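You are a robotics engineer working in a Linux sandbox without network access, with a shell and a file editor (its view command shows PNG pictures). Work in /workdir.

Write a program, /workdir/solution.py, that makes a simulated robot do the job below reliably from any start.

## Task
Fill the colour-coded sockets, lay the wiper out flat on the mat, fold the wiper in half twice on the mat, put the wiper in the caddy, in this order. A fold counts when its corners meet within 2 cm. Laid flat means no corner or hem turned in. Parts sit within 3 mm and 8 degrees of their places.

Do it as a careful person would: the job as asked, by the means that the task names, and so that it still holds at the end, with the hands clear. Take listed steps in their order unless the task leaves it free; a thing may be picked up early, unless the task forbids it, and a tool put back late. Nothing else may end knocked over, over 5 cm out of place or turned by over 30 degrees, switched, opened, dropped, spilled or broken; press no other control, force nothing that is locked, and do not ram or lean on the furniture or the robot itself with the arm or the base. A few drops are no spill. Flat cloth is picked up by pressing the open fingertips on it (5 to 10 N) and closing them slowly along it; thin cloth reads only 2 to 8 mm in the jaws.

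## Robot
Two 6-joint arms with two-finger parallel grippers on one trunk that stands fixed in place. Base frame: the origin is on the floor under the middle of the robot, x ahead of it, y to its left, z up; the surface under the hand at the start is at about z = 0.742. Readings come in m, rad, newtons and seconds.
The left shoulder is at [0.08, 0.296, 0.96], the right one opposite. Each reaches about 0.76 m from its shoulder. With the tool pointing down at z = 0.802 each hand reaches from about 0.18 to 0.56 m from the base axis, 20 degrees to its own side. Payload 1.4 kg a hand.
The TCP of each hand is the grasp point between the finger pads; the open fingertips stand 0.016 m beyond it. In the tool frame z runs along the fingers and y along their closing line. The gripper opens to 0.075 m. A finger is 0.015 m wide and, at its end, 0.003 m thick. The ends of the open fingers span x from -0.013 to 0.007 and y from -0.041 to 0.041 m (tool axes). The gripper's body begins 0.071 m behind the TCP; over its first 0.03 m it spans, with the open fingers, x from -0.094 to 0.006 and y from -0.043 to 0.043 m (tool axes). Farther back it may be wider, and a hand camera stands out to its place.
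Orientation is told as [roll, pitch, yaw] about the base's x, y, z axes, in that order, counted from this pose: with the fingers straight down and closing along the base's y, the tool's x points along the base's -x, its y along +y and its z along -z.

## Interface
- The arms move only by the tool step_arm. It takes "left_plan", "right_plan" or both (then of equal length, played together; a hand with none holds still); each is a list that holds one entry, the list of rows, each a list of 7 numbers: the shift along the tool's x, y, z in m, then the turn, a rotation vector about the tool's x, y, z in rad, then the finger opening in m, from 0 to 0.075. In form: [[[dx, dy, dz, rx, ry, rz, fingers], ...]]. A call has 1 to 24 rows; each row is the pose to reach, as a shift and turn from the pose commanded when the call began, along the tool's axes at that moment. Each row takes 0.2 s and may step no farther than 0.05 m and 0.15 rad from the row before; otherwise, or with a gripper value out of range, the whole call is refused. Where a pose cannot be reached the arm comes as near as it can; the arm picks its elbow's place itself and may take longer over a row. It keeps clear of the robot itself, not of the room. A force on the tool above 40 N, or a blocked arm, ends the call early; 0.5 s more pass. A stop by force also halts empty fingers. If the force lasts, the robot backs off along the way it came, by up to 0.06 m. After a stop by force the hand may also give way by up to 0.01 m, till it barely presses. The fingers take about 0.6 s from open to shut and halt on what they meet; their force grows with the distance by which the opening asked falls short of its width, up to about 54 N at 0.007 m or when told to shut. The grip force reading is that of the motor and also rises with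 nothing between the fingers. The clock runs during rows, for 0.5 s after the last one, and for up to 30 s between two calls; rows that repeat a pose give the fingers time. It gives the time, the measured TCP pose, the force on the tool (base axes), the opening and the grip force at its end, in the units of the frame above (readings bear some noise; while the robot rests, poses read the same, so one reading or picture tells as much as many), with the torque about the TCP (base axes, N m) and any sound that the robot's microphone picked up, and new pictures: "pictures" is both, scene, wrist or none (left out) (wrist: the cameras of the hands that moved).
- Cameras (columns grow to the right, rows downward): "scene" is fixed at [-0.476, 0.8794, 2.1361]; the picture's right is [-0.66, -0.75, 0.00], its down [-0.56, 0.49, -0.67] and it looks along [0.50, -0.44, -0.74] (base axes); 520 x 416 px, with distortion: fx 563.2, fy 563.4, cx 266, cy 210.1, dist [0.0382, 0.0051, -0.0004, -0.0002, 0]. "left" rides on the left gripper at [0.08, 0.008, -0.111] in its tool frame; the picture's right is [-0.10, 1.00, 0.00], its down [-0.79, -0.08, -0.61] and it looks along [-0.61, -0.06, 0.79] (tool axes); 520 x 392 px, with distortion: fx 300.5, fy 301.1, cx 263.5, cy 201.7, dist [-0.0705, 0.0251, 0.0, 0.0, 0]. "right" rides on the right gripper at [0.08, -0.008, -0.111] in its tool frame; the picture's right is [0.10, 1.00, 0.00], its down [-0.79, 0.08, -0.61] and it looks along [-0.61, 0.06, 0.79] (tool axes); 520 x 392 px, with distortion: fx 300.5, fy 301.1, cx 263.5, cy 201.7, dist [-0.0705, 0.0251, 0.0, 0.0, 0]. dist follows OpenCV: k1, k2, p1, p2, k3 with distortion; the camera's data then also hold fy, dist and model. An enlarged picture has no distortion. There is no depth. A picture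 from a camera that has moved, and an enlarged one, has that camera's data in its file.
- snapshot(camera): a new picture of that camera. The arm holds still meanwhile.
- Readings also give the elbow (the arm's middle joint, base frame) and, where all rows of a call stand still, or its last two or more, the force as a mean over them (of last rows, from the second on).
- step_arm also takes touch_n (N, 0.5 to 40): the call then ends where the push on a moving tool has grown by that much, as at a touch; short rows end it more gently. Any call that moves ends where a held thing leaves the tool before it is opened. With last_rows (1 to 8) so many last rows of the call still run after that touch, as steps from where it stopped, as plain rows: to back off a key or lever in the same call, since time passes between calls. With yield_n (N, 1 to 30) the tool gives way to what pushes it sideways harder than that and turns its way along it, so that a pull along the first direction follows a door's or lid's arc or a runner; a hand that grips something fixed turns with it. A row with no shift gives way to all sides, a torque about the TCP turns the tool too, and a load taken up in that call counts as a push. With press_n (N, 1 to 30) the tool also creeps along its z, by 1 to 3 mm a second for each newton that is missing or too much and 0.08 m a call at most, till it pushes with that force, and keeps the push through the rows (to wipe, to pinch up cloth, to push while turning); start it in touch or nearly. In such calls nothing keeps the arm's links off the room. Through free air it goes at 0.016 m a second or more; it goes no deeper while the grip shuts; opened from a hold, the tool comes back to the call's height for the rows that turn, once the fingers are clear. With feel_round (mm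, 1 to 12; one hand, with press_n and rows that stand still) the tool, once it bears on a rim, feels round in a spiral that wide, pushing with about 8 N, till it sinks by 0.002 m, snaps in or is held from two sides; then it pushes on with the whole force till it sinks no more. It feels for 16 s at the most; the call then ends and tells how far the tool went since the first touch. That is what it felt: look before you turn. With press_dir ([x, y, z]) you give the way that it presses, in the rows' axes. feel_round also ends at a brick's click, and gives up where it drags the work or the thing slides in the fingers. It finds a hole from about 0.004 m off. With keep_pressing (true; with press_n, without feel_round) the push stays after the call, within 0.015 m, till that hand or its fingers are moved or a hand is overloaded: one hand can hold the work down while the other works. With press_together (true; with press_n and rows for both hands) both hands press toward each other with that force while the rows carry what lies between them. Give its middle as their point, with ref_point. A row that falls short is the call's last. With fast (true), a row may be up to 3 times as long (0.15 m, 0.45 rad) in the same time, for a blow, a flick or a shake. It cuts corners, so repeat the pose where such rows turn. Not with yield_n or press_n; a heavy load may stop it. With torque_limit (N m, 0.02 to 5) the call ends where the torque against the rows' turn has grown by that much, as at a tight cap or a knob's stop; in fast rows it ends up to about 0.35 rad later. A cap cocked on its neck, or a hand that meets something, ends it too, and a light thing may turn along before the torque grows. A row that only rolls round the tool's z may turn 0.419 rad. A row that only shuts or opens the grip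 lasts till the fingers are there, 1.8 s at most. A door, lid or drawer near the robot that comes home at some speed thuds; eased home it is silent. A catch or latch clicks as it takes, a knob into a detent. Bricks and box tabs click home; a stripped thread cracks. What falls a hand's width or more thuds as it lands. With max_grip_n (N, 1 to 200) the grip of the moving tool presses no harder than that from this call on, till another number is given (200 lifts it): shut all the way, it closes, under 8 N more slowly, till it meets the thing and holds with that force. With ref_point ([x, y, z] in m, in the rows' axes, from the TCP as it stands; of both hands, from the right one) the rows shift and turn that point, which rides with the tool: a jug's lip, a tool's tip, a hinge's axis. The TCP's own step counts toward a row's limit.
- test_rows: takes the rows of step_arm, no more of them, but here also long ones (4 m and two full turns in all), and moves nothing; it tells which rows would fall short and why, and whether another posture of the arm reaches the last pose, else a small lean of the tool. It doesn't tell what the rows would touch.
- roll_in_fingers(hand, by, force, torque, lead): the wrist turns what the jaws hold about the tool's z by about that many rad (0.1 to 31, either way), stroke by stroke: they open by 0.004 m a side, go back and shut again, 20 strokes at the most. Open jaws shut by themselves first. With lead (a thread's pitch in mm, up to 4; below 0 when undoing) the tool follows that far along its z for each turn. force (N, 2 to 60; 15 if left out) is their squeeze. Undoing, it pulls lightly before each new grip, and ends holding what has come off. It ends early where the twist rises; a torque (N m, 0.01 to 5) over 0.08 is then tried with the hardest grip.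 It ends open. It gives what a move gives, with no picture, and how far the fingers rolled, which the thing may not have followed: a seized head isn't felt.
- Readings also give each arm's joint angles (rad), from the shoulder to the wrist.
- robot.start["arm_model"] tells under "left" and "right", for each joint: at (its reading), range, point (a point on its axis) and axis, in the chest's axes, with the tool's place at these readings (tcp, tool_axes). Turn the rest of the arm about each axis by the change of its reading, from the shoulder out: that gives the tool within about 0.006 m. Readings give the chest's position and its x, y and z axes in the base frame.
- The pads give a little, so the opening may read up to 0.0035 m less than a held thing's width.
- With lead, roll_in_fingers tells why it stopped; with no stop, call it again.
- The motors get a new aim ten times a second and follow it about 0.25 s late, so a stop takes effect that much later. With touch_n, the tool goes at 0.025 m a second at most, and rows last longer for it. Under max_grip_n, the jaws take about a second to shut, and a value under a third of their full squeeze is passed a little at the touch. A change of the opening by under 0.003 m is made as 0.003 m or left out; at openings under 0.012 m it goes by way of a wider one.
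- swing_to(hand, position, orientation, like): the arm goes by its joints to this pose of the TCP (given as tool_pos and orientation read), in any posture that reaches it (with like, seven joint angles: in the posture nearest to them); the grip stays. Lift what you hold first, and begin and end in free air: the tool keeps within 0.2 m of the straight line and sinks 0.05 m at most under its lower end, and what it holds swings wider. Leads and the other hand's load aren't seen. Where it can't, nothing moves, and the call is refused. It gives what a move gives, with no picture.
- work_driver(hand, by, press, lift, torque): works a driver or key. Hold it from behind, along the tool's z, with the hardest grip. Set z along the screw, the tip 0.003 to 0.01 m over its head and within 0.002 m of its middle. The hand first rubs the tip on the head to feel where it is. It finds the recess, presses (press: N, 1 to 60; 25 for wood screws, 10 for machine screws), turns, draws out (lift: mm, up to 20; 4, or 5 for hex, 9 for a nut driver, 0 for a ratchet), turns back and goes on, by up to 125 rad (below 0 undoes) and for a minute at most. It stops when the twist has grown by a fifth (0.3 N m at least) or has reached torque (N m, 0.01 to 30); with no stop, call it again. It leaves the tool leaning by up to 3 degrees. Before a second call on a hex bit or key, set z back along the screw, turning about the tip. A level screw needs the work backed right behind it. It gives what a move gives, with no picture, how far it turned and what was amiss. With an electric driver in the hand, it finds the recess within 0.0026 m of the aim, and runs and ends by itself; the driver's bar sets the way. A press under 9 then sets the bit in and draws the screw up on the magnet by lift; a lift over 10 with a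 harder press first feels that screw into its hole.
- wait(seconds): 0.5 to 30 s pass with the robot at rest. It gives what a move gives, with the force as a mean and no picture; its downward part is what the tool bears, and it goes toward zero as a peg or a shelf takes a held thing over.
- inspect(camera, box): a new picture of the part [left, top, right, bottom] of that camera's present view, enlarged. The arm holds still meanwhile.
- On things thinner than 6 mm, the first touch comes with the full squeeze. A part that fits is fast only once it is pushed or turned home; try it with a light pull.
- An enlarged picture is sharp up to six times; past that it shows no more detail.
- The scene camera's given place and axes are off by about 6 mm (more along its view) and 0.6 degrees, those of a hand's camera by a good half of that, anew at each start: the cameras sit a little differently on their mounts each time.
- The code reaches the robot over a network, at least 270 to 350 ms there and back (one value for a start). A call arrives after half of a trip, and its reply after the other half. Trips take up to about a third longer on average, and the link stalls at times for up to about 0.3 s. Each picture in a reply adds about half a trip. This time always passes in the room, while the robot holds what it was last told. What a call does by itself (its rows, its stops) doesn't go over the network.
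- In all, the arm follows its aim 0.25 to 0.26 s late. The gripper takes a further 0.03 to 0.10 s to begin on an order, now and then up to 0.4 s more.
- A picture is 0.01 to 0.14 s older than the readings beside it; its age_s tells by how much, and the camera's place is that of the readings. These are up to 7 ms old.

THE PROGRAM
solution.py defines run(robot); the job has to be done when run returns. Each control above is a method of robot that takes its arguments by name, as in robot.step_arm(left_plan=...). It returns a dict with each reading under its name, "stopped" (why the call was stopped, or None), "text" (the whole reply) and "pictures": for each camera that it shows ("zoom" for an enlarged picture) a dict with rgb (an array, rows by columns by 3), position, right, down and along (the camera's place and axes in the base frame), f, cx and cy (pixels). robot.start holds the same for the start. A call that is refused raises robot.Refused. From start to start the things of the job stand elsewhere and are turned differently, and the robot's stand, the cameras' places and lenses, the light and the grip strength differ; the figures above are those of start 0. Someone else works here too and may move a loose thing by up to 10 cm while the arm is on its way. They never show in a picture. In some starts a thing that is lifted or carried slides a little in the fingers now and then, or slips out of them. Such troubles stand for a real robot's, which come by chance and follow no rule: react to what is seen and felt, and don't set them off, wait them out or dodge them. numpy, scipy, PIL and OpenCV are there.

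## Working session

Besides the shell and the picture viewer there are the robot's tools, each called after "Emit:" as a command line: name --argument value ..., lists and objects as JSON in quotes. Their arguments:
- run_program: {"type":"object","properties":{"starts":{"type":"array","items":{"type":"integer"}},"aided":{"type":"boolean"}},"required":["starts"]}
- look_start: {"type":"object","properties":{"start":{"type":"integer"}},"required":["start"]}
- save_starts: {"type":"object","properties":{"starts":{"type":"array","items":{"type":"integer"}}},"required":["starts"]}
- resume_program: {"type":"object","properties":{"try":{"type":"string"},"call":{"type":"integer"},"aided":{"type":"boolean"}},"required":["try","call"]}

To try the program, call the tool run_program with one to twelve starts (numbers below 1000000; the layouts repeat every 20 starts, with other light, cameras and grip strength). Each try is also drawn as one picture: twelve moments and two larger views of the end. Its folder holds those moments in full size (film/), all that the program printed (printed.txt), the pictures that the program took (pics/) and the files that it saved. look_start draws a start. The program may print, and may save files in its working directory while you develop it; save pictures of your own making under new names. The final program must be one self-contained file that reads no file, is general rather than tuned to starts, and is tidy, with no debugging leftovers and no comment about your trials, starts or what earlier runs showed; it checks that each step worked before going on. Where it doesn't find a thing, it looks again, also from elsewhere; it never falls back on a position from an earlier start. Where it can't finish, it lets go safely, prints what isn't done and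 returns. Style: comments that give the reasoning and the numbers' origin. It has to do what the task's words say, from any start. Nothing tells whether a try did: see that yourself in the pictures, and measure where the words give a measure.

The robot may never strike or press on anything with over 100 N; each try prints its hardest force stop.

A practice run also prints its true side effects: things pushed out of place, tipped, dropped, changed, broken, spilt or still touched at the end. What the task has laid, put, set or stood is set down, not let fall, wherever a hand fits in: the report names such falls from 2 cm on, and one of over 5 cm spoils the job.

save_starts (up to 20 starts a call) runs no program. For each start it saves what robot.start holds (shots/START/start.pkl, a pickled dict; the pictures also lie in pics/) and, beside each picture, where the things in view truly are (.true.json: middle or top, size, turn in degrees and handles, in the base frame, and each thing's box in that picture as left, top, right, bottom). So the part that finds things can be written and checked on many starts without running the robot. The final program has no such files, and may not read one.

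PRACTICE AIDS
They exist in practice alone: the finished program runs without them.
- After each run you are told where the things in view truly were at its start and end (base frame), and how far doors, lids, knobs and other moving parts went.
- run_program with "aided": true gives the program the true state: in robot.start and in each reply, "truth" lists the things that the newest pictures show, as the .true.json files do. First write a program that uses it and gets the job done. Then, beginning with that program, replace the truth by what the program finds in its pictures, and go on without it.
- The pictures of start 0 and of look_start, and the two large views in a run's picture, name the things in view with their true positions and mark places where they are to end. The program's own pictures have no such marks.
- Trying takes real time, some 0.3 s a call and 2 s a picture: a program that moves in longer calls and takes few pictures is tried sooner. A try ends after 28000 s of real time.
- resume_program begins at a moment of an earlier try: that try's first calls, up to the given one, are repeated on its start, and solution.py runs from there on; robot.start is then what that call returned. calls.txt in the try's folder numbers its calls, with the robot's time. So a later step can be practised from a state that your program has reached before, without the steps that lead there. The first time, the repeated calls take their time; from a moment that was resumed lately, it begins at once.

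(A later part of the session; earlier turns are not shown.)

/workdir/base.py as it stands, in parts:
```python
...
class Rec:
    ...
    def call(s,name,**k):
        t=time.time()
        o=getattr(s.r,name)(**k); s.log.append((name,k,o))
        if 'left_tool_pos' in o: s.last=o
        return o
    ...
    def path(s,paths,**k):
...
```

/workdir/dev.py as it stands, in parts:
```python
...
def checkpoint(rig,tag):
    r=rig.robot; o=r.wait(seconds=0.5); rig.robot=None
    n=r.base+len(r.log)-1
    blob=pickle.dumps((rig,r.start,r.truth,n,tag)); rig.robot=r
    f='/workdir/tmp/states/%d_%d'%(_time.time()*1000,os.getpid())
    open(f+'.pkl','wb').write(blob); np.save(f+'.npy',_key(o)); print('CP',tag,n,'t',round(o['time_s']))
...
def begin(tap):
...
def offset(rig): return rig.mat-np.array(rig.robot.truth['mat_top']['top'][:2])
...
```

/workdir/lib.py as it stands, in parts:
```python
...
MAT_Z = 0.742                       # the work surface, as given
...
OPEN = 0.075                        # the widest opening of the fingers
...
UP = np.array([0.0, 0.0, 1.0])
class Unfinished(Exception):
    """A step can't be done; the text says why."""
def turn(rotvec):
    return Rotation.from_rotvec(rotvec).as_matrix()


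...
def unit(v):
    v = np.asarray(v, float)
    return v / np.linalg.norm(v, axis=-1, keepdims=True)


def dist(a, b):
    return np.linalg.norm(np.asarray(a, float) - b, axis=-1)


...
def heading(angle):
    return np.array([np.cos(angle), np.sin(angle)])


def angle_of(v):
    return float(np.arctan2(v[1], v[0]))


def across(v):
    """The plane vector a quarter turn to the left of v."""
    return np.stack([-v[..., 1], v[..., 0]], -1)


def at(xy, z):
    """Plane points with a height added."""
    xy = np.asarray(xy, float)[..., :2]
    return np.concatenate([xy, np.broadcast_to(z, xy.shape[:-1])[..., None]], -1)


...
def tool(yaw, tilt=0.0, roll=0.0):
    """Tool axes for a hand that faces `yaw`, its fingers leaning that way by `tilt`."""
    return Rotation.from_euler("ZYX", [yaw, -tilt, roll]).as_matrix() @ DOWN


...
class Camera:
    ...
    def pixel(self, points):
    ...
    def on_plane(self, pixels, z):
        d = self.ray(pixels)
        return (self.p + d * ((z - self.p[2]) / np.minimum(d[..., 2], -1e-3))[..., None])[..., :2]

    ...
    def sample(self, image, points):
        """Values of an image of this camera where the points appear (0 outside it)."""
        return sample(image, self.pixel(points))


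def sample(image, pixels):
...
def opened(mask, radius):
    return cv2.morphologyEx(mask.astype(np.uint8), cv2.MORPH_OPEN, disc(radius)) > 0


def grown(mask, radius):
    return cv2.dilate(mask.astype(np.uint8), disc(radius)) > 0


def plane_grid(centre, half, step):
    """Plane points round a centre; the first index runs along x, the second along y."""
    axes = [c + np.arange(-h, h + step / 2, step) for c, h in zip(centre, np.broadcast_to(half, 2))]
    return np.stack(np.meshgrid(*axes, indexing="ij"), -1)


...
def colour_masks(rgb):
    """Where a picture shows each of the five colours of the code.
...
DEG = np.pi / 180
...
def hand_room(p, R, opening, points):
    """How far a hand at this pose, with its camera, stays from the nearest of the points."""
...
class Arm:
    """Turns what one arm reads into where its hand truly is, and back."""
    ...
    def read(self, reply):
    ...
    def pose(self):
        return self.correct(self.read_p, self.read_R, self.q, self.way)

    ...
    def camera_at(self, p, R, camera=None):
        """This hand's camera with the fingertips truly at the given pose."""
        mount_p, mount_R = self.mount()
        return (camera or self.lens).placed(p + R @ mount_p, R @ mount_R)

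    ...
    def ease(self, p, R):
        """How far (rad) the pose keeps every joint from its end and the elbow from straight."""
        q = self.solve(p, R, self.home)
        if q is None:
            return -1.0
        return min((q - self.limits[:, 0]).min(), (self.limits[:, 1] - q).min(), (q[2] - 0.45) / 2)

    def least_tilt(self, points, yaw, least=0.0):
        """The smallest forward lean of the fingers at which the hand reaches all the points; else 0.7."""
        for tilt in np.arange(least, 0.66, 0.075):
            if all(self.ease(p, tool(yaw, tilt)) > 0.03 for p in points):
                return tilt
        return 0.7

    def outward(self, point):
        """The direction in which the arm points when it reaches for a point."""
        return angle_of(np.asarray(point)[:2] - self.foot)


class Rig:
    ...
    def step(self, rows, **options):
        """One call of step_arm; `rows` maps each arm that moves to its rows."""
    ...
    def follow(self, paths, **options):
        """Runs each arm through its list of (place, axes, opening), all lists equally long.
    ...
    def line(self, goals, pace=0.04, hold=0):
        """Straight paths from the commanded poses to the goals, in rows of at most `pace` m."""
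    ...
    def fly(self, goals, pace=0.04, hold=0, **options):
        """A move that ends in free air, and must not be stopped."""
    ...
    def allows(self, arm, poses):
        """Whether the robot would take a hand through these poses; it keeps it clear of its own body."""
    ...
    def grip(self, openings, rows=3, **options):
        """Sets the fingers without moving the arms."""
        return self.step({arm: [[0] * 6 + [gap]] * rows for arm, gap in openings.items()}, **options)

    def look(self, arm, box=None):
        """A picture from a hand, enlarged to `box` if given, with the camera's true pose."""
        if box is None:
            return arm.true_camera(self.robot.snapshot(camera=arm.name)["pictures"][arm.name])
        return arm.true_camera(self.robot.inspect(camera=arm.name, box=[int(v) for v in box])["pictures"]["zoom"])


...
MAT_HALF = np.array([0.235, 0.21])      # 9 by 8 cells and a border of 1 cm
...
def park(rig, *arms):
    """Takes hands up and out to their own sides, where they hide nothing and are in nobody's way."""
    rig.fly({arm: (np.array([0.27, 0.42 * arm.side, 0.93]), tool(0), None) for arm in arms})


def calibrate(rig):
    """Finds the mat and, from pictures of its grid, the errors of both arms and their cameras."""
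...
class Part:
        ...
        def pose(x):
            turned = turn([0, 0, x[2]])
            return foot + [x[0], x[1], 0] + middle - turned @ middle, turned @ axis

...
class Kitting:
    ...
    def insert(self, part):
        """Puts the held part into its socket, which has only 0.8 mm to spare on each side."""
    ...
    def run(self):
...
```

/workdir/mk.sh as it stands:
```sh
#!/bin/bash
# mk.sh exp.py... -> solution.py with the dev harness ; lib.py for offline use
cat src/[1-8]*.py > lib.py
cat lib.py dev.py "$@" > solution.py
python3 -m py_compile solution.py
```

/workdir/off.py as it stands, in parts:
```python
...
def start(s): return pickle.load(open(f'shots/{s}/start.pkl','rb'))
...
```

View /workdir/tmp/a.png

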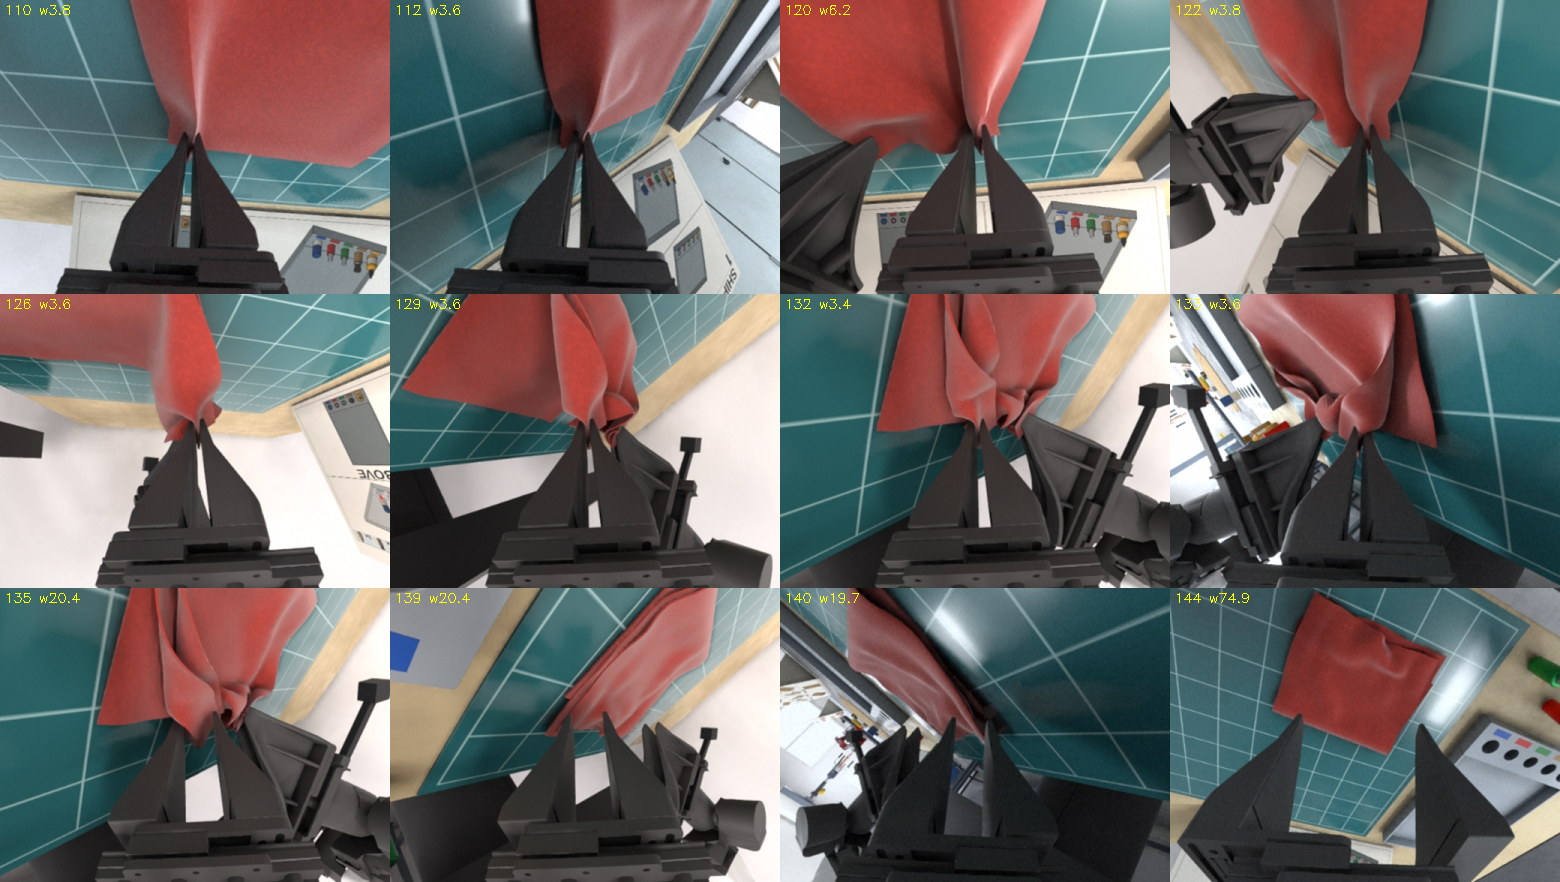

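```bash
cd /workdir && cat > t15.py <<'EOF'
from off import *
import json
for s in range(20):
    T={}
    for f in glob.glob(f'shots/{s}/pics/*.true.json'):
        d=json.load(open(f))
        for t in (d if isinstance(d,list) else d.get('things',d)): T[t['name']+('_top' if 'top' in t else '')]=t
    m=np.array(T['mat_top']['top'][:2]); W=np.array(T['wiper']['own_corners']); c=W[:,:2].mean(0)
    C=np.array([W[np.argmax((W[:,:2]-c)@d)] for d in ((-1,1),(-1,-1),(1,-1),(1,1))])
    print(s,m,'c',c.round(2),'ang',round(np.degrees(angle_of(C[3]+C[2]-C[0]-C[1]))),'rel edge',((C[:,:2]-m+[0,0.21])*1000).round().astype(int).tolist(),'z',((C[:,2]-.742)*1000).round().astype(int),(dist(C[:,:2],np.roll(C[:,:2],-1,0))*1000).round())
S=start(0); a=Arm(S,'left'); print(a.foot,a.limits)
EOF
python3 t15.py; cat k1.py | head -40
```

```text
0 [ 0.42 -0.07] c [ 0.45 -0.36] ang 6 rel edge [[-147, 32], [-122, -233], [215, -201], [183, 75]] z [ 2  0 -1  1] [266. 339. 278. 333.]
1 [ 0.52 -0.12] c [ 0.49 -0.41] ang 23 rel edge [[-231, -19], [-132, -267], [182, -141], [74, 116]] z [ 0  0 -1  1] [267. 338. 279. 334.]
2 [ 0.52 -0.02] c [ 0.52 -0.32] ang 2 rel edge [[-173, 38], [-169, -228], [169, -223], [160, 55]] z [ 2  0 -1  1] [266. 338. 278. 333.]
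3 [ 0.52 -0.12] c [ 0.46 -0.51] ang 27 rel edge [[-264, -135], [-146, -369], [158, -223], [29, 24]] z [-3  3 -1  1] [262. 337. 279. 333.]
4 [ 0.52 -0.12] c [ 0.54 -0.5 ] ang 18 rel edge [[-182, -99], [-102, -354], [220, -253], [132, 11]] z [ 0  0 -1  1] [267. 337. 278. 333.]
5 [ 0.52 -0.12] c [ 0.52 -0.47] ang -13 rel edge [[-132, 25], [-197, -233], [131, -316], [194, -45]] z [ 3  0 -1 -1] [266. 338. 278. 333.]
6 [ 0.42 -0.12] c [ 0.44 -0.49] ang -7 rel edge [[-124, -5], [-162, -269], [172, -317], [207, -41]] z [ 0  0 -1 -1] [267. 337. 278. 333.]
7 [ 0.47 -0.12] c [ 0.44 -0.41] ang -4 rel edge [[-189, 61], [-210, -205], [127, -232], [144, 46]] z [ 2  0 -1  1] [267. 338. 279. 333.]
8 [ 0.52 -0.12] c [ 0.51 -0.39] ang 1 rel edge [[-180, 75], [-181, -192], [156, -194], [154, 84]] z [ 2  0 -1  1] [267. 337. 278. 334.]
9 [ 0.47 -0.12] c [ 0.47 -0.45] ang 15 rel edge [[-195, -29], [-131, -288], [197, -207], [125, 62]] z [ 0  0 -1  1] [267. 338. 278. 333.]
10 [ 0.52 -0.12] c [ 0.45 -0.5 ] ang 25 rel edge [[-271, -114], [-169, -358], [140, -221], [22, 31]] z [-22   0  -1   1] [264. 338. 278. 327.]
11 [ 0.47 -0.07] c [ 0.39 -0.45] ang -2 rel edge [[-241, -35], [-253, -302], [84, -317], [91, -39]] z [ 0 -2 -1 -1] [267. 337. 278. 332.]
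12 [ 0.47 -0.07] c [ 0.51 -0.46] ang 7 rel edge [[-136, -63], [-108, -329], [228, -292], [193, -16]] z [ 0  0 -1 -1] [267. 338. 278. 332.]
13 [ 0.42 -0.12] c [ 0.44 -0.48] ang 26 rel edge [[-189, -97], [-78, -340], [229, -199], [109, 51]] z [ 0  0 -1  1] [267. 338. 277. 333.]
14 [ 0.47 -0.02] c [ 0.49 -0.35] ang 13 rel edge [[-173, -28], [-115, -288], [215, -216], [150, 54]] z [ 0  0 -1  1] [266. 338. 278. 333.]
15 [ 0.47 -0.07] c [ 0.42 -0.39] ang 19 rel edge [[-249, -41], [-165, -295], [156, -188], [63, 74]] z [ 0  0 -1  1] [268. 338. 278. 333.]
16 [ 0.52 -0.07] c [ 0.52 -0.39] ang 14 rel edge [[-196, -18], [-136, -278], [193, -202], [126, 68]] z [ 0  0 -1  1] [267. 338. 278. 333.]
17 [ 0.47 -0.07] c [ 0.43 -0.44] ang 25 rel edge [[-246, -106], [-135, -349], [173, -208], [52, 42]] z [ 0  0 -1  1] [267. 339. 278. 333.]
18 [ 0.57 -0.02] c [ 0.51 -0.37] ang -18 rel edge [[-174, 35], [-261, -218], [59, -326], [144, -61]] z [ 2 -3 -1 -1] [268. 338. 278. 332.]
19 [ 0.42 -0.07] c [ 0.4  -0.45] ang -16 rel edge [[-141, -1], [-217, -257], [107, -353], [181, -85]] z [ 0  0 -1 -1] [267. 338. 278. 333.]
[0.0602 0.3003] [[-2.5831  3.0194]
 [-1.5359  2.0595]
 [ 0.0349  3.0543]
 [-1.5359  1.5359]
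 [ 0.0349  3.1067]
 [-2.0595  2.0595]]
from off import *
st=start(0); L,Rr=Arm(st,'left'),Arm(st,'right')
def side_pose(s,psi,rho,pitch): return turn([0,-pitch,0])@turn([-s*rho,0,0])@tool(-s*psi)
for rho in (0.55,0.72):
  print('rho',rho,'far: max x for pitch 0,.15,.3,.45 at y=.07,.12 z=.76/.82')
  for y in (0.07,0.12):
    print('  ',y,[[max([round(x,2) for x in np.arange(0.45,0.7,0.01) if L.ease(np.array([x,y,z]),side_pose(1,0,rho,p))>0.02],default=0) for p in (0,.15,.3,.45)] for z in (0.76,0.82)])
  print(' near: max spin (deg) for pitch -.2,0,.3')
  for x in (0.26,0.30,0.34,0.38):
    print('  ',x,[[max([d for d in range(90,200,5) if L.ease(np.array([x,y,0.76]),side_pose(1,d*DEG,rho,p))>0.02],default=0) for p in (-.2,0,.3)] for y in (0.02,0.07,0.12)])
  print(' mid: max x facing, z .85,.9',[max([round(x,2) for x in np.arange(0.35,0.7,0.01) if L.ease(np.array([x,0.07,z]),side_pose(1,np.pi/2,rho,0))>0.02],default=0) for z in (0.75,0.85,0.9)])
print(L.limits.round(2).tolist())
```

```bash
cd /workdir && cat > k2.py <<'EOF'
from off import *
st=start(0); L,Rr=Arm(st,'left'),Arm(st,'right')
def side_pose(yaw,s,psi,rho,pitch): return turn(yaw*UP)@turn([0,-pitch,0])@turn([-s*rho,0,0])@tool(-s*psi)
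def least(a,ps,f,rng=np.arange(0,0.75,0.075)):
    for t in rng:
        if all(a.ease(p,f(t))>0.025 for p in ps): return round(t,2)
    return None
print('far pitch for rho 0 / .65 / .8 (z .745 & .79), L; rows x, cols y')
for x in (.53,.55,.57,.59,.61):
    print(x,[[least(L,[np.array([x,y,z]) for z in (.745,.79)],lambda t:side_pose(0,1,0,rho,t)) for rho in (0,.65,.8)] for y in (.03,-.02,-.06,-.1)])
print('near max spin rho .8, pitch 0/.15/.3; cols y (mirror for R)')
for x in (.28,.31,.34,.38):
    print(x,[[max([d for d in range(90,200,5) if L.ease(np.array([x,y,0.756]),side_pose(0,1,d*DEG,0.8,p))>0.02],default=0) for p in (0,.15,.3)] for y in (-.1,-.05,0,.05,.1,.16,.22)])
EOF
time python3 k2.py | sed 's/np.float64//g'
```

```text
far pitch for rho 0 / .65 / .8 (z .745 & .79), L; rows x, cols y
0.53 [[(0.3), (0.0), (0.0)], [(0.45), (0.08), (0.0)], [(0.52), (0.15), (0.08)], [(0.68), (0.22), (0.15)]]
0.55 [[(0.38), (0.08), (0.08)], [(0.52), (0.15), (0.08)], [(0.6), (0.22), (0.15)], [None, (0.3), (0.22)]]
0.57 [[(0.45), (0.22), (0.15)], [(0.6), (0.22), (0.22)], [(0.68), (0.3), (0.3)], [None, (0.45), (0.38)]]
0.59 [[(0.52), (0.3), (0.22)], [(0.68), (0.38), (0.3)], [None, (0.45), (0.38)], [None, (0.52), (0.45)]]
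0.61 [[(0.6), (0.38), (0.38)], [None, (0.45), (0.45)], [None, (0.52), (0.52)], [None, (0.6), (0.6)]]
near max spin rho .8, pitch 0/.15/.3; cols y (mirror for R)
0.28 [[180, 175, 170], [175, 175, 170], [170, 170, 165], [160, 160, 160], [150, 150, 150], [130, 130, 130], [105, 105, 105]]
0.31 [[175, 175, 170], [170, 170, 165], [165, 165, 160], [155, 155, 155], [145, 145, 145], [125, 125, 130], [105, 105, 105]]
0.34 [[175, 170, 170], [170, 165, 165], [160, 160, 160], [155, 155, 150], [140, 140, 140], [125, 125, 125], [110, 105, 105]]
0.38 [[170, 165, 165], [165, 165, 160], [155, 155, 155], [150, 150, 150], [140, 140, 140], [125, 125, 125], [110, 110, 110]]
real	0m14.977s
user	0m15.137s
sys	0m0.040s
```

```bash
cd /workdir && cat > e21.py <<'EOF'
def experiment(tap):
    rig=begin(tap); r,l=rig.right,rig.left; u=np.array([1.,0])
    for y in (-0.06,-0.12,-0.18):
        out=[]
        for pitch in (-0.15,0,0.2):
            row=[]
            for psi in (1.6,1.9,2.2):
                R=side_pose(u,-1,psi,0.8,pitch); best=None
                for x in np.arange(0.33,0.22,-0.02):
                    if r.ease(np.array([x,y,0.756]),R)<0.01: best=best or 'ik'; break
                    if not rig.allows(r,[(np.array([0.4,y,0.82]),side_pose(u,-1,1.2,0.8,0)),(np.array([x,y,0.756]),R)]): break
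                    best=round(x*100)
                row.append(best)
            out.append(row)
        print('R',y,out)
    for y in (-0.08,-0.02,0.04):
        out=[]
        for pitch in (-0.15,0,0.2):
            row=[]
            for psi in (2.2,2.5,2.8):
                R=side_pose(u,1,psi,0.8,pitch); best=None
                for x in np.arange(0.33,0.22,-0.02):
                    if l.ease(np.array([x,y,0.756]),R)<0.01: best=best or 'ik'; break
                    if not rig.allows(l,[(np.array([0.4,y,0.82]),side_pose(u,1,1.2,0.8,0)),(np.array([x,y,0.756]),R)]): break
                    best=round(x*100)
                row.append(best)
            out.append(row)
        print('L',y,out)
    t=[o['text'] for n,k,o in tap.log if n=='test_rows' and 'short' in o['text']]; print(set(x[:230] for x in t[:3]))
EOF
./mk.sh ecloth.py e21.py
```

```text
(no output)
```

Emit:
resume_program --try "051_start0" --call 100

```text
start 0: the program ran to its end; ended at 243 s after 235 calls; force stops 0; side effects: none; picture: runs/057_start0/film.png
truly, at the start (base frame, m): oil dropper middle [0.234, 0.334, 0.782], turned 131.0 degrees; tip brush middle [0.233, 0.413, 0.776], turned 118.0 degrees; green gauge middle [0.215, 0.179, 0.773], turned -56.0 degrees; red gauge middle [0.249, 0.243, 0.773], turned -59.0 degrees; wax stick middle [0.323, 0.478, 0.771], turned -139.0 degrees; wiper middle [0.451, -0.362, 0.742], its own corners [[0.273, -0.248, 0.744], [0.298, -0.513, 0.742], [0.635, -0.481, 0.741], [0.603, -0.205, 0.743]], 99% lying open; mat top [0.42, -0.07, 0.742], turned -90.0 degrees; caddy top [0.488, 0.275, 0.744], turned -90.0 degrees; caddy middle [0.46, 0.275, 0.752], turned -90.0 degrees
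truly, at the end (base frame, m): oil dropper middle [0.234, 0.334, 0.782], turned 131.0 degrees; tip brush middle [0.233, 0.413, 0.776], turned 118.0 degrees; green gauge middle [0.215, 0.179, 0.773], turned -56.0 degrees; red gauge middle [0.249, 0.243, 0.773], turned -59.0 degrees; wax stick middle [0.323, 0.478, 0.771], turned -139.0 degrees; wiper middle [0.411, -0.011, 0.744], its own corners [[0.274, 0.068, 0.743], [0.551, 0.064, 0.743], [0.552, 0.068, 0.745], [0.274, 0.075, 0.743]], 51% lying open; mat top [0.42, -0.07, 0.742], turned -90.0 degrees; caddy middle [0.46, 0.275, 0.752], turned -90.0 degrees
R -0.06 [[23, 25, 27], [25, 27, 29], [27, 29, 29]]
R -0.12 [[23, 25, 27], [25, 27, 29], [27, 29, 29]]
R -0.18 [[23, 25, 'ik'], [25, 27, 'ik'], [27, 29, 'ik']]
L -0.08 [[25, 27, 27], [27, 27, 29], [29, 29, 29]]
L -0.02 [[25, 27, 27], [27, 27, 29], [29, 29, 29]]
L 0.04 [[25, 27, 'ik'], [27, 27, 'ik'], [29, 29, 'ik']]
{"right hand would fall short: row 2 (row 2: the arm would meet the robot's body; short by 0.004 m and 0.017 rad; no clear posture reaches the last pose from here; it does with the tool turned by [-0.192, 0.122, 0.14] rad about the ", "right hand would fall short: row 2 (row 2: the arm would meet the robot's body; short by 0.009 m and 0.035 rad; no clear posture reaches the last pose from here; it does with the tool turned by [-0.052, 0.175, 0.192] rad about the", "right hand would fall short: row 2 (row 2: the arm would meet the robot's body; short by 0.01 m and 0.052 rad; no clear posture reaches the last pose from here; it does with the tool turned by [-0.122, 0.14, 0.175] rad about the b"}
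```

```bash
cd /workdir && cat > k3.py <<'EOF'
from off import *
st=start(0); L,Rr=Arm(st,'left'),Arm(st,'right')
def side_pose(yaw,s,psi,rho,pitch): return turn(yaw*UP)@turn([0,-pitch,0])@turn([-s*rho,0,0])@tool(-s*psi)
def obst(m):
    P=[]
    for k in range(-2,3):
        for z in np.linspace(0,0.086,9):
            for a in np.arange(0,6.2,0.6): P.append([m[0]-.092+.0135*np.cos(a),m[1]+.345+.04*k+.0135*np.sin(a),.742+z])
    parts=np.array(P); rim=np.array([[x,m[1]+.237+d,.764] for x in np.arange(m[0]-.125,m[0]+.205,.01) for d in (0,.01)])
    return parts,rim
for mx,xn in ((.42,.27),(.47,.27),(.52,.29),(.57,.34)):
  parts,rim=obst(np.array([mx,0]))
  for rho,back,spin in ((.8,.06,2.55),(.8,.035,2.55),(.6,.035,2.55),(.6,.035,2.9)):
    row=[]
    for yc in (0,.02,.04,.06,.08,.1):
        y=yc+.084-.057; rp=rr=1
        for t in np.linspace(0,1,16):
            k=(1-np.cos(np.pi*t))/2; h=0.014+.08*np.sin(np.pi*t)*(1-0.3*(k-0.5)); psi=np.interp(t,[0,0.1,0.42,0.8,1],[0,0.15,1.57,spin-.15,spin])
            p=np.array([xn+.264-k*.236,y,.742+h]); R=side_pose(0,1,psi,rho,0.1)
            rp=min(rp,hand_room(p,R,0.005,parts)); rr=min(rr,hand_room(p,R,0.005,rim))
        p=p+[0,back,0.012]; rp=min(rp,hand_room(p,R,0.02,parts)); rr=min(rr,hand_room(p,R,0.02,rim))
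        row.append(f'{rp*1e3:.0f}/{rr*1e3:.0f}')
    print(mx,rho,back,spin,row)
EOF
time python3 k3.py
```

```text
0.42 0.8 0.06 2.55 ['4/23', '0/20', '0/27', '0/14', '0/8', '0/0']
0.42 0.8 0.035 2.55 ['18/40', '7/26', '0/20', '0/14', '0/8', '0/0']
0.42 0.6 0.035 2.55 ['46/62', '32/51', '19/47', '5/38', '0/32', '0/16']
0.42 0.6 0.035 2.9 ['66/76', '53/60', '41/43', '29/29', '13/24', '4/16']
0.47 0.8 0.06 2.55 ['0/23', '0/20', '0/27', '0/14', '0/8', '0/0']
0.47 0.8 0.035 2.55 ['9/40', '0/26', '0/20', '0/14', '0/8', '0/0']
0.47 0.6 0.035 2.55 ['39/62', '23/51', '9/47', '0/38', '0/32', '0/16']
0.47 0.6 0.035 2.9 ['68/94', '52/81', '36/65', '20/49', '4/32', '3/16']
0.52 0.8 0.06 2.55 ['23/24', '15/21', '7/27', '0/15', '0/10', '0/0']
0.52 0.8 0.035 2.55 ['32/40', '25/26', '17/21', '6/15', '0/10', '0/0']
0.52 0.6 0.035 2.55 ['54/63', '42/52', '32/48', '23/39', '14/32', '9/16']
0.52 0.6 0.035 2.9 ['70/94', '54/81', '38/65', '23/49', '9/32', '5/16']
0.57 0.8 0.06 2.55 ['23/24', '15/21', '7/27', '0/15', '0/10', '0/0']
0.57 0.8 0.035 2.55 ['32/40', '25/26', '17/21', '6/15', '0/10', '0/0']
0.57 0.6 0.035 2.55 ['54/63', '42/52', '32/48', '23/39', '14/32', '9/16']
0.57 0.6 0.035 2.9 ['70/94', '54/81', '38/65', '23/49', '9/32', '5/16']
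real	0m0.727s
user	0m0.816s
sys	0m0.076s
```

```bash
cd /workdir && cat > src/60_wiper.py <<'EOF'


# ---------------------------------------------------------------------------------------------
# The wiper, as the cameras show it
# ---------------------------------------------------------------------------------------------

WIPER = np.array([0.338, 0.278])        # its sides, measured in pictures
HEM_Z = MAT_Z + 0.002


def red_on_plane(cameras, points):
    """Which of the points the cameras see, and which of those as red."""
    seen = red = 0
    for camera in cameras:
        pixels = camera.pixel(points)
        # Glancing views blur the hem, so they count for less.
        weight = (sample(camera.clear, pixels) > 0.99) * (camera.p[2] - MAT_Z) / dist(points, camera.p) ** 3
        seen, red = seen + weight, red + weight * sample(colour_masks(camera.rgb)["red"], pixels)
    return seen > 0, red > 0.5 * seen


class Outline:
    """The wiper seen from above, and the four-sided figure that fits it best."""

    def __init__(self, cameras, near, z=HEM_Z):
        grid = plane_grid(near, 0.4, 0.002)
        seen, red = red_on_plane(cameras, at(grid, z))
        pieces = ndimage.label(opened(red, 1))[0]
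        cloth = ndimage.binary_fill_holes(pieces == np.bincount(pieces.ravel(), minlength=2)[1:].argmax() + 1)
        self.area = cloth.sum() * 0.002 ** 2
        self.found = self.area > 0.004      # the red gauge shows a third of that at most
        if not self.found:
            return
        around = grown(cloth, 1) & ~cloth
        self.points, self.unseen = grid[cloth], grid[around & ~seen]
        self.hem = grid[around & seen | cloth & grown(around & seen, 1)]

        box = cv2.boxPoints(cv2.minAreaRect(self.points.astype(np.float32))).astype(float)
        self.corners = box[np.argsort(np.arctan2(*(box - box.mean(0)).T[::-1]))]
        for scale in (0.008, 0.003):
            self.fit_sides(scale)
        self.centre = self.corners.mean(0)

    def depths(self, points):
        """How far points lie inside each side."""
        inward = across(unit(np.roll(self.corners, -1, 0) - self.corners))
        return ((points[..., None, :] - self.corners) * inward).sum(-1)

    def fit_sides(self, scale):
        depths, lines = self.depths(self.hem), []
        for i, (a, b) in enumerate(zip(self.corners, np.roll(self.corners, -1, 0))):
            mine = depths.argmin(1) == i
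            share, depth = (self.hem[mine] - a) @ (b - a) / dist(a, b) ** 2, depths[mine, i]
            ends = least_squares(lambda e: np.r_[e[0] + share * (e[1] - e[0]) - depth, 0.3 * e], [0, 0],
                                 loss="soft_l1", f_scale=scale, x_scale=0.01).x
            lines.append(np.cross(*at([a, b] + ends[:, None] * across(unit(b - a)), 1.0)))
        crossings = np.cross(np.roll(lines, 1, 0), lines)
        self.corners = crossings[:, :2] / crossings[:, 2:]

    def facing(self, ahead):
        """Orders the corners near left, near right, far right, far left, looking about along `ahead`."""
        first = np.argmax(unit(self.corners - np.roll(self.corners, 1, 0)) @ -ahead)
        self.corners = near_left, near_right, far_right, far_left = np.roll(self.corners, -first, 0)
        along, aside = far_left + far_right - near_left - near_right, near_left + far_left - near_right - far_right
        self.size = np.array([dist(along, 0), dist(aside, 0)]) / 2
        self.ahead = unit(unit(along) - across(unit(aside)))
        self.left = across(self.ahead)
        return self

    def flaw(self):
        """How far the hem strays from the figure, and how much of each corner is missing."""
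        return np.abs(self.depths(self.hem).min(1)).max(), dist(self.points[:, None], self.corners).min(0)

    def agrees(self, camera, z=HEM_Z):
        """Whether a later picture still shows the wiper here, to within 8 mm."""
        grid = plane_grid(self.centre, 0.3, 0.004)
        seen, red = red_on_plane([camera], at(grid, z))
        seen &= dist(grid, camera.p[:2]) < 1.2 * (camera.p[2] - z)
        depth = self.depths(grid).min(-1)
        wrong = seen & np.where(red, depth < -0.008, depth > 0.008) & (depth > -0.03)
        return wrong.sum() < 40
EOF
cat > src/65_folding.py <<'EOF'


# ---------------------------------------------------------------------------------------------
# Steps 2 to 4: the wiper is laid out, folded twice and put away
# ---------------------------------------------------------------------------------------------

def touching(xy, R, floor=MAT_Z):
    """Where the fingertips rest on cloth; a leaning tip meets it with its edge, 7 mm off its line."""
    return at(xy, floor + 0.001 + 0.007 * abs(R[2, 0]))


def rolled(ahead, side, spin, roll, pitch):
    """Axes of a hand that leans out to its own side by `roll` and is spun inward about its fingers."""
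    return tool(angle_of(ahead), pitch, -side * roll) @ turn([0, 0, side * spin])


def polyline(corners, steps):
    """Rows along straight pieces between corners, no entry changing by more than its step."""
    corners = np.array(corners, float)
    return [row for a, b in zip(corners, corners[1:])
            for row in np.linspace(a, b, int(np.max(np.abs(b - a) / steps)) + 2)[1:]]


class Folding:
    def __init__(self, rig, kitting):
        self.rig, self.kitting = rig, kitting
        self.near_edge, self.right_edge = rig.mat - MAT_HALF
        self.place = rig.mat + [-0.03, -0.33]       # where the wiper is expected
        self.ahead = np.array([1.0, 0.0])           # about the direction of its long side as it lay flat

    # -- Looking

    def view(self, arm, target, height=0.96):
        """A picture with the target in the part of it that the fingers leave free."""
        yaw = arm.outward(target)
        for tilt in np.arange(-0.1, 0.7, 0.1):
            R = tool(yaw, tilt)
            p = at(target + target - arm.camera_at(at(target, height), R).on_plane([260, 120], MAT_Z), height)
            while p[0] < 0.25:      # keeps the camera off the robot's own deck
                p[0] += 0.01
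            if arm.ease(p, R) > 0.03:
                self.rig.fly({arm: (p, R, OPEN)}, hold=1)
                return [self.rig.look(arm)]
        return []

    def survey(self, arm, z=HEM_Z):
        """Finds the wiper, and looks from more places until its whole hem has been seen."""
        cameras = self.view(arm, self.place)
        search = [self.place + shift for shift in ([0, -0.2], [0.15, 0], [0, 0.2], [-0.15, 0])] + [self.rig.mat]
        for _ in range(8):
            outline = Outline(cameras, self.place, z) if cameras else None
            if outline and outline.found:
                self.place = outline.centre
                if len(outline.unseen) < 4:
                    break
                # The next view is aimed where most of the hem is still hidden.
                target = outline.unseen[(dist(outline.unseen[:, None], outline.unseen) < 0.1).sum(1).argmax()]
            elif search:
                target = search.pop(0)
            cameras += self.view(arm, target)
        if not (outline and outline.found):
            raise Unfinished("the wiper is nowhere to be seen")
        self.ahead = outline.facing(self.ahead).ahead
        return outline

    # -- Touching

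    def press(self, spots, opening, force, outline=None, floor=MAT_Z):
        """Sets open fingertips down at {arm: (place, axes)}; returns the places commanded.

        Just before, each hand's camera checks that the wiper is still where the outline has it.
        """
        rig = self.rig
        rig.fly({arm: (at(xy, floor + 0.06), R, opening) for arm, (xy, R) in spots.items()})
        if outline and not all(outline.agrees(rig.look(arm)) for arm in spots):
            raise Unfinished("the wiper is no longer where it was")
        rig.fly({arm: (touching(xy, R, floor) + 0.012 * UP, R, opening) for arm, (xy, R) in spots.items()}, pace=0.015)
        aims = {arm: touching(xy + 0.7 * (xy - arm.pose[0][:2]), R, floor) for arm, (xy, R) in spots.items()}
        self.go({arm: [(aims[arm], R, opening, force * share) for share in (0, 0.3, 0.6, 1, 1)]
                 for arm, (_, R) in spots.items()})
        return aims

    def go(self, paths):
        stopped = self.rig.follow(paths)
        if stopped:
            raise Unfinished(f"a move with the wiper was cut short: {stopped}")

    def pinch(self, spots, opening, force, outline=None, shift=(0, 0)):
        """Presses on the wiper and closes slowly along it, while the hands move by `shift`."""
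        aims = self.press(spots, opening, force, outline)

        def row(arm, gap, share):
            return aims[arm] + at(shift, 0) * (1 - gap / opening), spots[arm][1], gap, force * share

        for _ in range(4):
            # A pleat that buckles between the fingers can be taken for a lost hold, which ends the call.
            gap = min(arm.width for arm in spots)
            rows = polyline([(gap, 1), (0, 1)], 0.0045) + [(0, 1)] * 3 + [(0, 0.5), (0, 0)]
            if not self.rig.follow({arm: [row(arm, *r) for r in [(gap, 1)] + rows] for arm in spots}):
                break
        self.check_hold(spots)

    def check_hold(self, arms):
        for arm in arms:
            if arm.width < 0.001:       # empty fingers read 0, a single pleat 1.7 mm or more
                raise Unfinished(f"the {arm.name} hand has no hold on the wiper")

    def rise(self, *arms):
        self.rig.fly({arm: (at(arm.pose[0], max(arm.pose[0][2], 0.8)), arm.pose[1], None) for arm in arms}, pace=0.015)

    def slide(self, arm, outline, offset, stations, floor=MAT_Z):
        """Slides the wiper through (x, y, turn) stations of its centre, under two open fingertips.

        They hold it better than the mat does, so it follows them like a stiff card.
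        """
        rows = np.array(polyline([(*outline.centre, 0)] + stations, [0.015, 0.015, 0.08]))
        spots = rows[:, :2] + (turn(rows[:, 2:] * UP) @ at(offset, 0))[:, :2]
        yaws = rows[:, 2] + np.mean([arm.outward(xy) for xy in spots] - rows[:, 2])
        tilt = max(arm.least_tilt([at(xy, floor), at(xy, floor + 0.06)], yaw)
                   for xy, yaw in zip(spots[::-6], yaws[::-6]))
        start = outline.centre + offset
        self.press({arm: (start, tool(yaws[0] - rows[0, 2], tilt))}, OPEN, 3, outline, floor)
        R = tool(yaws[-1], tilt)
        self.go({arm: [(touching(xy, R, floor), tool(yaw, tilt), OPEN, 3) for xy, yaw in zip(spots, yaws)]})
        # Friction leaves the soft arm about 8 mm behind.
        end = touching(2 * spots[-1] - arm.pose[0][:2], R, floor)
        self.go({arm: [(end, R, OPEN, 3)] * 2 + [(touching(spots[-1], R, floor), R, OPEN, 0)]})
        self.rise(arm)
        self.place, self.ahead = rows[-1, :2], heading(angle_of(outline.ahead) + rows[-1, 2])

    # -- Step 2: flat on the mat

    def lay_out(self, outline):
        """One move toward the flat wiper's place on the mat; says whether it is there already.

        A hem that meets the mat's 2 mm step head on is turned under.  So one corner is lifted over
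        the step, and the hem then climbs it slantwise, starting from that corner.
        """
        arm, mat = self.rig.right, self.rig.mat
        # At x = 0.48 both hands reach it well and have room to lay the first fold toward the robot.
        goal = np.array([np.clip(0.48, mat[0] - 0.04, mat[0] + 0.04), mat[1] - 0.02])
        angle, hem = angle_of(outline.ahead), outline.corners[[0, 3]]
        if dist(outline.centre, goal) < 0.02 and abs(angle) < 0.08:
            return True
        lead = hem[:, 1].argmax()
        onto = hem[:, 1] - self.right_edge
        slant = max(abs(angle), 0.3) * (1 if lead else -1) - angle
        offsets = (at(outline.corners - outline.centre, 0) @ turn(slant * UP).T)[:, :2]
        x = max(goal[0] - 0.03, self.near_edge + 0.02 - offsets[:, 0].min())

        def station(corner, depth):
            return x, self.right_edge + depth - offsets[3 * corner, 1], slant

        stations = [(*goal, -angle)]
        if onto.max() < 0.01:
            if onto.max() < -0.04 or abs(slant) > 0.1:
                self.slide(arm, outline, np.zeros(2), [station(lead, -0.02)])
            else:
                self.lift_corner(outline, hem[lead], 0.045 - onto.max())
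            return False
        if onto.min() < 0.01:
            stations[:0] = station(lead, max(onto.max(), 0.03)), station(1 - lead, 0.03)
        self.slide(arm, outline, 0.04 * outline.left, stations)
        return False

    def lift_corner(self, outline, corner, by):
        """Pinches a corner up and draws it to the left, and the rest of the wiper after it."""
        arm = self.rig.right
        inward = outline.ahead * np.sign((outline.centre - corner) @ outline.ahead)
        xy, yaw = corner + 0.016 * inward - 0.028 * outline.left, angle_of(outline.ahead)
        end = xy + [0, by + 0.015]
        R = tool(yaw, arm.least_tilt([at(xy, MAT_Z), at(end, MAT_Z + 0.06)], yaw))
        self.pinch({arm: (xy, R)}, 0.04, 7, outline)
        rows = polyline([at(xy, MAT_Z), at(xy, MAT_Z + 0.02), at(end, MAT_Z + 0.02), at(end, MAT_Z + 0.008)], 0.01)
        self.go({arm: [(p, R, 0) for p in rows]})
        self.rig.grip({arm: 0.04}, rows=4)
        self.rise(arm)
        self.place = outline.centre + [0, by]

    # -- Step 3: the folds

    def fold_first(self, outline):
        """Lifts the wiper by the middles of its long hems, so that the halves hang together, and lays it down."""
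        rig, spots = self.rig, {}
        for arm, hem in ((rig.left, outline.corners[[0, 3]]), (rig.right, outline.corners[[1, 2]])):
            inward = -arm.side * outline.left
            spots[arm] = hem.mean(0) + 0.025 * inward, tool(angle_of(inward), 0.35)
        park(rig, rig.right)
        self.pinch(spots, 0.04, 7, outline)
        hanging = WIPER[0] / 2 - 0.02       # 2 cm of each half are in the pleat
        # It comes down at 45 degrees and is drawn 3 cm farther, which pulls the lower half straight.
        rows = polyline([(0, 0.005), (0, hanging + 0.012), (hanging + 0.03, 0.006)], 0.011)
        self.go({arm: [(at(xy - back * outline.ahead, MAT_Z + height), R, 0) for back, height in rows]
                 for arm, (xy, R) in spots.items()})
        self.check_hold(spots)
        rig.grip({arm: 0.04 for arm in spots}, rows=4)
        self.rise(*spots)
        park(rig, rig.left)
        self.place = outline.centre - 0.1 * outline.ahead

    def turn_strip(self, outline):
        """Slides the strip to where the second fold is made: pointing ahead, its open side to the left."""
        # Nearer than 0.27 the hands would meet the robot's deck; farther left, the parts in their sockets.
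        goal = np.array([max(0.275, self.near_edge + 0.015) + WIPER[1] / 2, min(self.rig.mat[1] + 0.055, -0.03)])
        angle = np.pi / 2 - angle_of(outline.ahead)
        if dist(outline.centre, goal) < 0.012 and abs(angle) < 0.06:
            return True
        # While it turns, its corners are to stay on the mat.
        pivot = np.maximum(goal, self.rig.mat - MAT_HALF + 0.175)
        stations = [(*pivot, 0), (*pivot, angle)] if abs(angle) > 0.3 else []
        self.slide(self.rig.right, outline, np.zeros(2), stations + [(*goal, angle)])
        return False

    def fold_second(self, outline, roll=0.6, short=0.012, back=0.04):
        """Carries the strip's far end over onto its near end."""
        rig, ahead = self.rig, -outline.left
        near_left, near_right, far_right, far_left = np.roll(outline.corners, 1, 0)
        hands = {rig.right: (far_right, near_right, 0.04, 2.3), rig.left: (far_left, near_left, 0.05, 2.8)}
        starts, ends, pitches = {}, {}, {}
        for arm, (far, near, opening, _) in hands.items():
            inward = -arm.side * across(ahead)
            starts[arm] = far - 0.014 * ahead + (opening + 0.007) * inward
            ends[arm] = near + (0.014 + short) * ahead + (opening + 0.007) * inward
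            xy, yaw = starts[arm] - opening / 2 * inward, angle_of(ahead)
            pitch = pitches[arm] = arm.least_tilt([at(starts[arm], MAT_Z), at(xy, MAT_Z + 0.06)], yaw, 0.15)
            rig.fly({arm: (at(xy - 0.06 * inward, 0.87), rolled(ahead, arm.side, 0, 0.3, pitch), opening)})
            self.pinch({arm: (xy, tool(yaw, pitch))}, opening, 8, outline if arm is rig.right else None, opening / 2 * inward)
            rig.fly({arm: (at(starts[arm], MAT_Z + 0.012), rolled(ahead, arm.side, 0, roll, min(pitch, 0.35)), 0)}, pace=0.01)
        self.mark('pinched')
        paths = {arm: [] for arm in hands}
        for t in np.linspace(0, 1, 31)[1:]:
            share = (1 - np.cos(np.pi * t)) / 2
            height = MAT_Z + 0.014 + 0.08 * np.sin(np.pi * t) * (1.15 - 0.3 * share)
            for arm, (*_, spin) in hands.items():
                R = rolled(ahead, arm.side, np.interp(t, [0, 0.1, 0.42, 0.8, 1], [0, 0.15, 1.57, spin - 0.15, spin]), roll,
                           min(pitches[arm], 0.35) * (1 - share))
                paths[arm].append((at(starts[arm] + share * (ends[arm] - starts[arm]), height), R, 0))
        self.go({arm: path[:20] for arm, path in paths.items()})
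        self.mark('arc')
        self.go({arm: path[20:] for arm, path in paths.items()})
        self.check_hold(hands)
        self.mark('down')
        rig.grip({arm: 0.02 for arm in hands})
        for out, up, less, pace in ((back, 0.012, 0.2, 0.008), (back + 0.01, 0.1, 0.4, 0.02)):
            rig.fly({arm: (paths[arm][-1][0] + at(arm.side * out * across(ahead), up),
                           rolled(ahead, arm.side, spin - less, roll, 0), None) for arm, (*_, spin) in hands.items()}, pace)
        rig.fly({arm: (at(ends[arm] + [0.04, arm.side * 0.12], 0.92), rolled(ahead, arm.side, 1.0, 0.3, 0), None) for arm in hands})
        park(rig, rig.left)
        self.place = outline.centre - 0.07 * ahead

    def mark(self, tag):
        pass
EOF
python3 - <<'EOF'
import sys; sys.path.insert(0,'/workdir')
import subprocess; subprocess.run('cd /workdir; cat src/[1-8]*.py > lib.py',shell=True)
from lib import *
def side_pose(u,s,psi,rho,pitch): return turn(angle_of(u)*UP)@turn([0,-pitch,0])@turn([-s*rho,0,0])@tool(-s*psi)
u=heading(0.2)
for s in (1,-1): print(np.abs(side_pose(u,s,1.0,0.6,0.3)-rolled(u,s,1.0,0.6,0.3)).max())
EOF
cat > c1.py <<'EOF'
def truth(rig):
    rig.robot.inspect(camera='scene',box=[0,0,520,416]); t=rig.robot.truth['wiper']; W=np.array(t['own_corners']); W[:,:2]+=offset(rig); return W,t
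def rep(rig,tag,o=None):
    W,t=truth(rig); s=f"{tag} t{rig.robot.log[-2][2].get('time_s',0):.0f} "+str(np.round((W-[0,0,MAT_Z])*1000).astype(int).tolist()).replace(' ','')+f" top{(t['top_z']-MAT_Z)*1e3:.0f} w{rig.left.width*1e3:.1f},{rig.right.width*1e3:.1f}"
    if o is not None:
        f,m=o.flaw(); s+=f" | size{(o.size*1e3).round().astype(int)} flaw{f*1e3:.0f} {(m*1e3).round().astype(int)} err{(dist(W[:,None,:2],o.corners).min(1)*1e3).round().astype(int)} uns{len(o.unseen)}"
    open('trace.txt','a').write(s+'\n')
    if VERBOSE: print(s)
    return W
def _mark(self,tag):
    rep(self.rig,tag); snaps(self.rig)
Folding.mark=_mark
def snaps(rig):
    for a in rig.arms: rig.look(a)
def experiment(tap):
    rig=begin(tap); r,l=rig.right,rig.left; tag=rig.tag
    if tag=='start': calibrate(rig); checkpoint(rig,'cal'); tag='cal'
    if tag=='cal':
        K=rig.kit=Kitting(rig); K.run(); park(rig,l); checkpoint(rig,'parts'); tag='parts'
    if tag=='parts':
        F=rig.fold=Folding(rig,rig.kit)
        for _ in range(6):
            o=F.survey(r); rep(rig,'lay',o)
            if F.lay_out(o): break
        rig.o=o; checkpoint(rig,'flat'); tag='flat'
    F,o=rig.fold,rig.o
    if tag=='flat':
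        F.fold_first(o)
        for _ in range(3):
            o=F.survey(r); W=rep(rig,'strip',o)
            if F.turn_strip(o): break
        print('fold1',(dist(W[[0,1]],W[[3,2]])*1e3).round(),(dist(W[[0,2]],W[[1,3]])*1e3).round())
        rig.o=o; checkpoint(rig,'strip'); tag='strip'
    if tag=='strip':
        F.fold_second(o); o=F.survey(r); W=rep(rig,'packet',o); print('fold2',round(dist(W[:,None],W).max()*1e3))
        rig.o=o; checkpoint(rig,'packet'); tag='packet'
VERBOSE=1
EOF
./mk.sh c1.py
```

```text
2.220446049250313e-16
1.1102230246251565e-16
```

Emit:
resume_program --try "037_start0" --call 142 --aided true

```text
start 0: the program ran to its end; ended at 375 s after 107 calls; force stops 0; side effects: none; picture: runs/058_start0/film.png
truly, at the start (base frame, m): oil dropper middle [0.234, 0.334, 0.782], turned 131.0 degrees; tip brush middle [0.233, 0.413, 0.776], turned 118.0 degrees; green gauge middle [0.215, 0.179, 0.773], turned -56.0 degrees; red gauge middle [0.249, 0.243, 0.773], turned -59.0 degrees; wax stick middle [0.323, 0.478, 0.771], turned -139.0 degrees; wiper middle [0.451, -0.362, 0.742], its own corners [[0.273, -0.248, 0.744], [0.298, -0.513, 0.742], [0.635, -0.481, 0.741], [0.603, -0.205, 0.743]], 99% lying open; mat top [0.42, -0.07, 0.742], turned -90.0 degrees; caddy top [0.488, 0.275, 0.744], turned -90.0 degrees; caddy middle [0.46, 0.275, 0.752], turned -90.0 degrees
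truly, at the end (base frame, m): oil dropper middle [0.327, 0.355, 0.786], turned 143.0 degrees; tip brush middle [0.328, 0.314, 0.78], turned 130.0 degrees; green gauge middle [0.328, 0.275, 0.776], turned -78.0 degrees; red gauge middle [0.328, 0.235, 0.776], turned -79.0 degrees; wax stick middle [0.328, 0.194, 0.774], turned -127.0 degrees; wiper middle [0.344, -0.019, 0.749], its own corners [[0.297, 0.015, 0.743], [0.293, -0.029, 0.765], [0.282, -0.01, 0.77], [0.302, 0.076, 0.743]], 25% lying open; mat top [0.42, -0.07, 0.742], turned -90.0 degrees; caddy top [0.488, 0.275, 0.744], turned -90.0 degrees; caddy middle [0.46, 0.275, 0.752], turned -90.0 degrees
truly, parts that move: spares box lid flap turns from 90 (shut) to 0 (open) degrees: 0 at the start, 0 to 0 on the way, 0 at the end
lay t0 [[279,-254,2],[304,-519,0],[641,-487,-1],[609,-211,1]] top8 w34.3,74.9 | size[336 267] flaw5 [4 1 2 3] err[3 6 4 2] uns0
lay t0 [[299,31,2],[301,-246,2],[629,-246,1],[635,32,1]] top11 w34.3,74.9 | size[331 275] flaw4 [7 1 2 4] err[2 3 2 1] uns0
CP flat 164 t 225
strip t0 [[382,31,1],[384,-243,1],[442,-246,1],[445,34,1]] top11 w39.8,74.9 | size[167 275] flaw5 [2 4 3 4] err[62 57  2  1] uns0
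strip t0 [[284,4,1],[557,-19,1],[564,39,1],[287,66,1]] top10 w39.8,74.9 | size[165 277] flaw4 [5 3 4 2] err[59 56  2  5] uns0
strip t0 [[283,-3,1],[557,-8,1],[560,50,1],[282,59,1]] top10 w39.8,74.9 | size[166 277] flaw4 [5 3 4 3] err[60 56  2  3] uns0
fold1 [62. 58.] [274. 278.]
CP strip 216 t 312
pinched t342 [[304,8,1],[568,-19,1],[568,-2,4],[311,70,1]] top25 w3.4,3.8
arc t348 [[303,9,1],[378,-34,72],[366,-28,79],[309,71,1]] top94 w3.4,3.6
down t353 [[302,9,1],[313,-36,26],[298,-28,24],[307,71,1]] top34 w3.4,3.6
packet t0 [[303,9,1],[299,-35,23],[288,-16,28],[308,70,1]] top33 w20.4,74.9 | size[165 135] flaw15 [19  7 12  9] err[57 64 78  9] uns0
fold2 108
CP packet 249 t 374
```

```bash
cd /workdir && python3 - <<'EOF'
s=open('c1.py').read(); i=s.index('def experiment'); open('cdev.py','w').write(s[:i]+'VERBOSE=1\n'); open('c1.py','w').write(s[i:].replace('VERBOSE=1\n',''))
EOF
cat > e22.py <<'EOF'
def experiment(tap):
    rig=begin(tap); r,l=rig.right,rig.left; F,o=rig.fold,rig.o; spots={}
    for arm, hem in ((l, o.corners[[0, 3]]), (r, o.corners[[1, 2]])):
        inward = -arm.side * o.left
        spots[arm] = hem.mean(0) + 0.025 * inward, tool(angle_of(inward), 0.35)
    park(rig,r); F.pinch(spots,0.04,7,o)
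    def path(pts,step=0.011):
        F.go({a:[(at(xy-b*o.ahead,MAT_Z+h),R,0) for b,h in polyline(pts,step)] for a,(xy,R) in spots.items()})
    def s(tag):
        W,t=truth(rig); x=(l.pose[0][0]+r.pose[0][0])/2; print(tag,'x',((W[:,0]-x)*1e3).round(),'z',((W[:,2]-MAT_Z)*1e3).round(),end=' | ')
    last=(0,0.005)
    for pts in ([(0,.161),(.179,.006)],[(-.03,.161),(.02,.145),(.06,.125),(.2,.006)],[(-.04,.15),(.02,.14),(.06,.12),(.19,.006)],[(0,.161),(.179,.006)],[(-.03,.14),(.03,.13),(.18,.006)],[(-.03,.161),(.02,.145),(.06,.125),(.2,.006)]):
        path([last,(0,.161),pts[0]]); s('hang'); 
        if last[0]==0: snaps(rig)
        if len(pts)>2: path(pts[:2]); s('swept'); path(pts[1:])
        else: path(pts)
        s('down'); print(); last=pts[-1]
EOF
./mk.sh cdev.py e22.py
```

```text
(no output)
```

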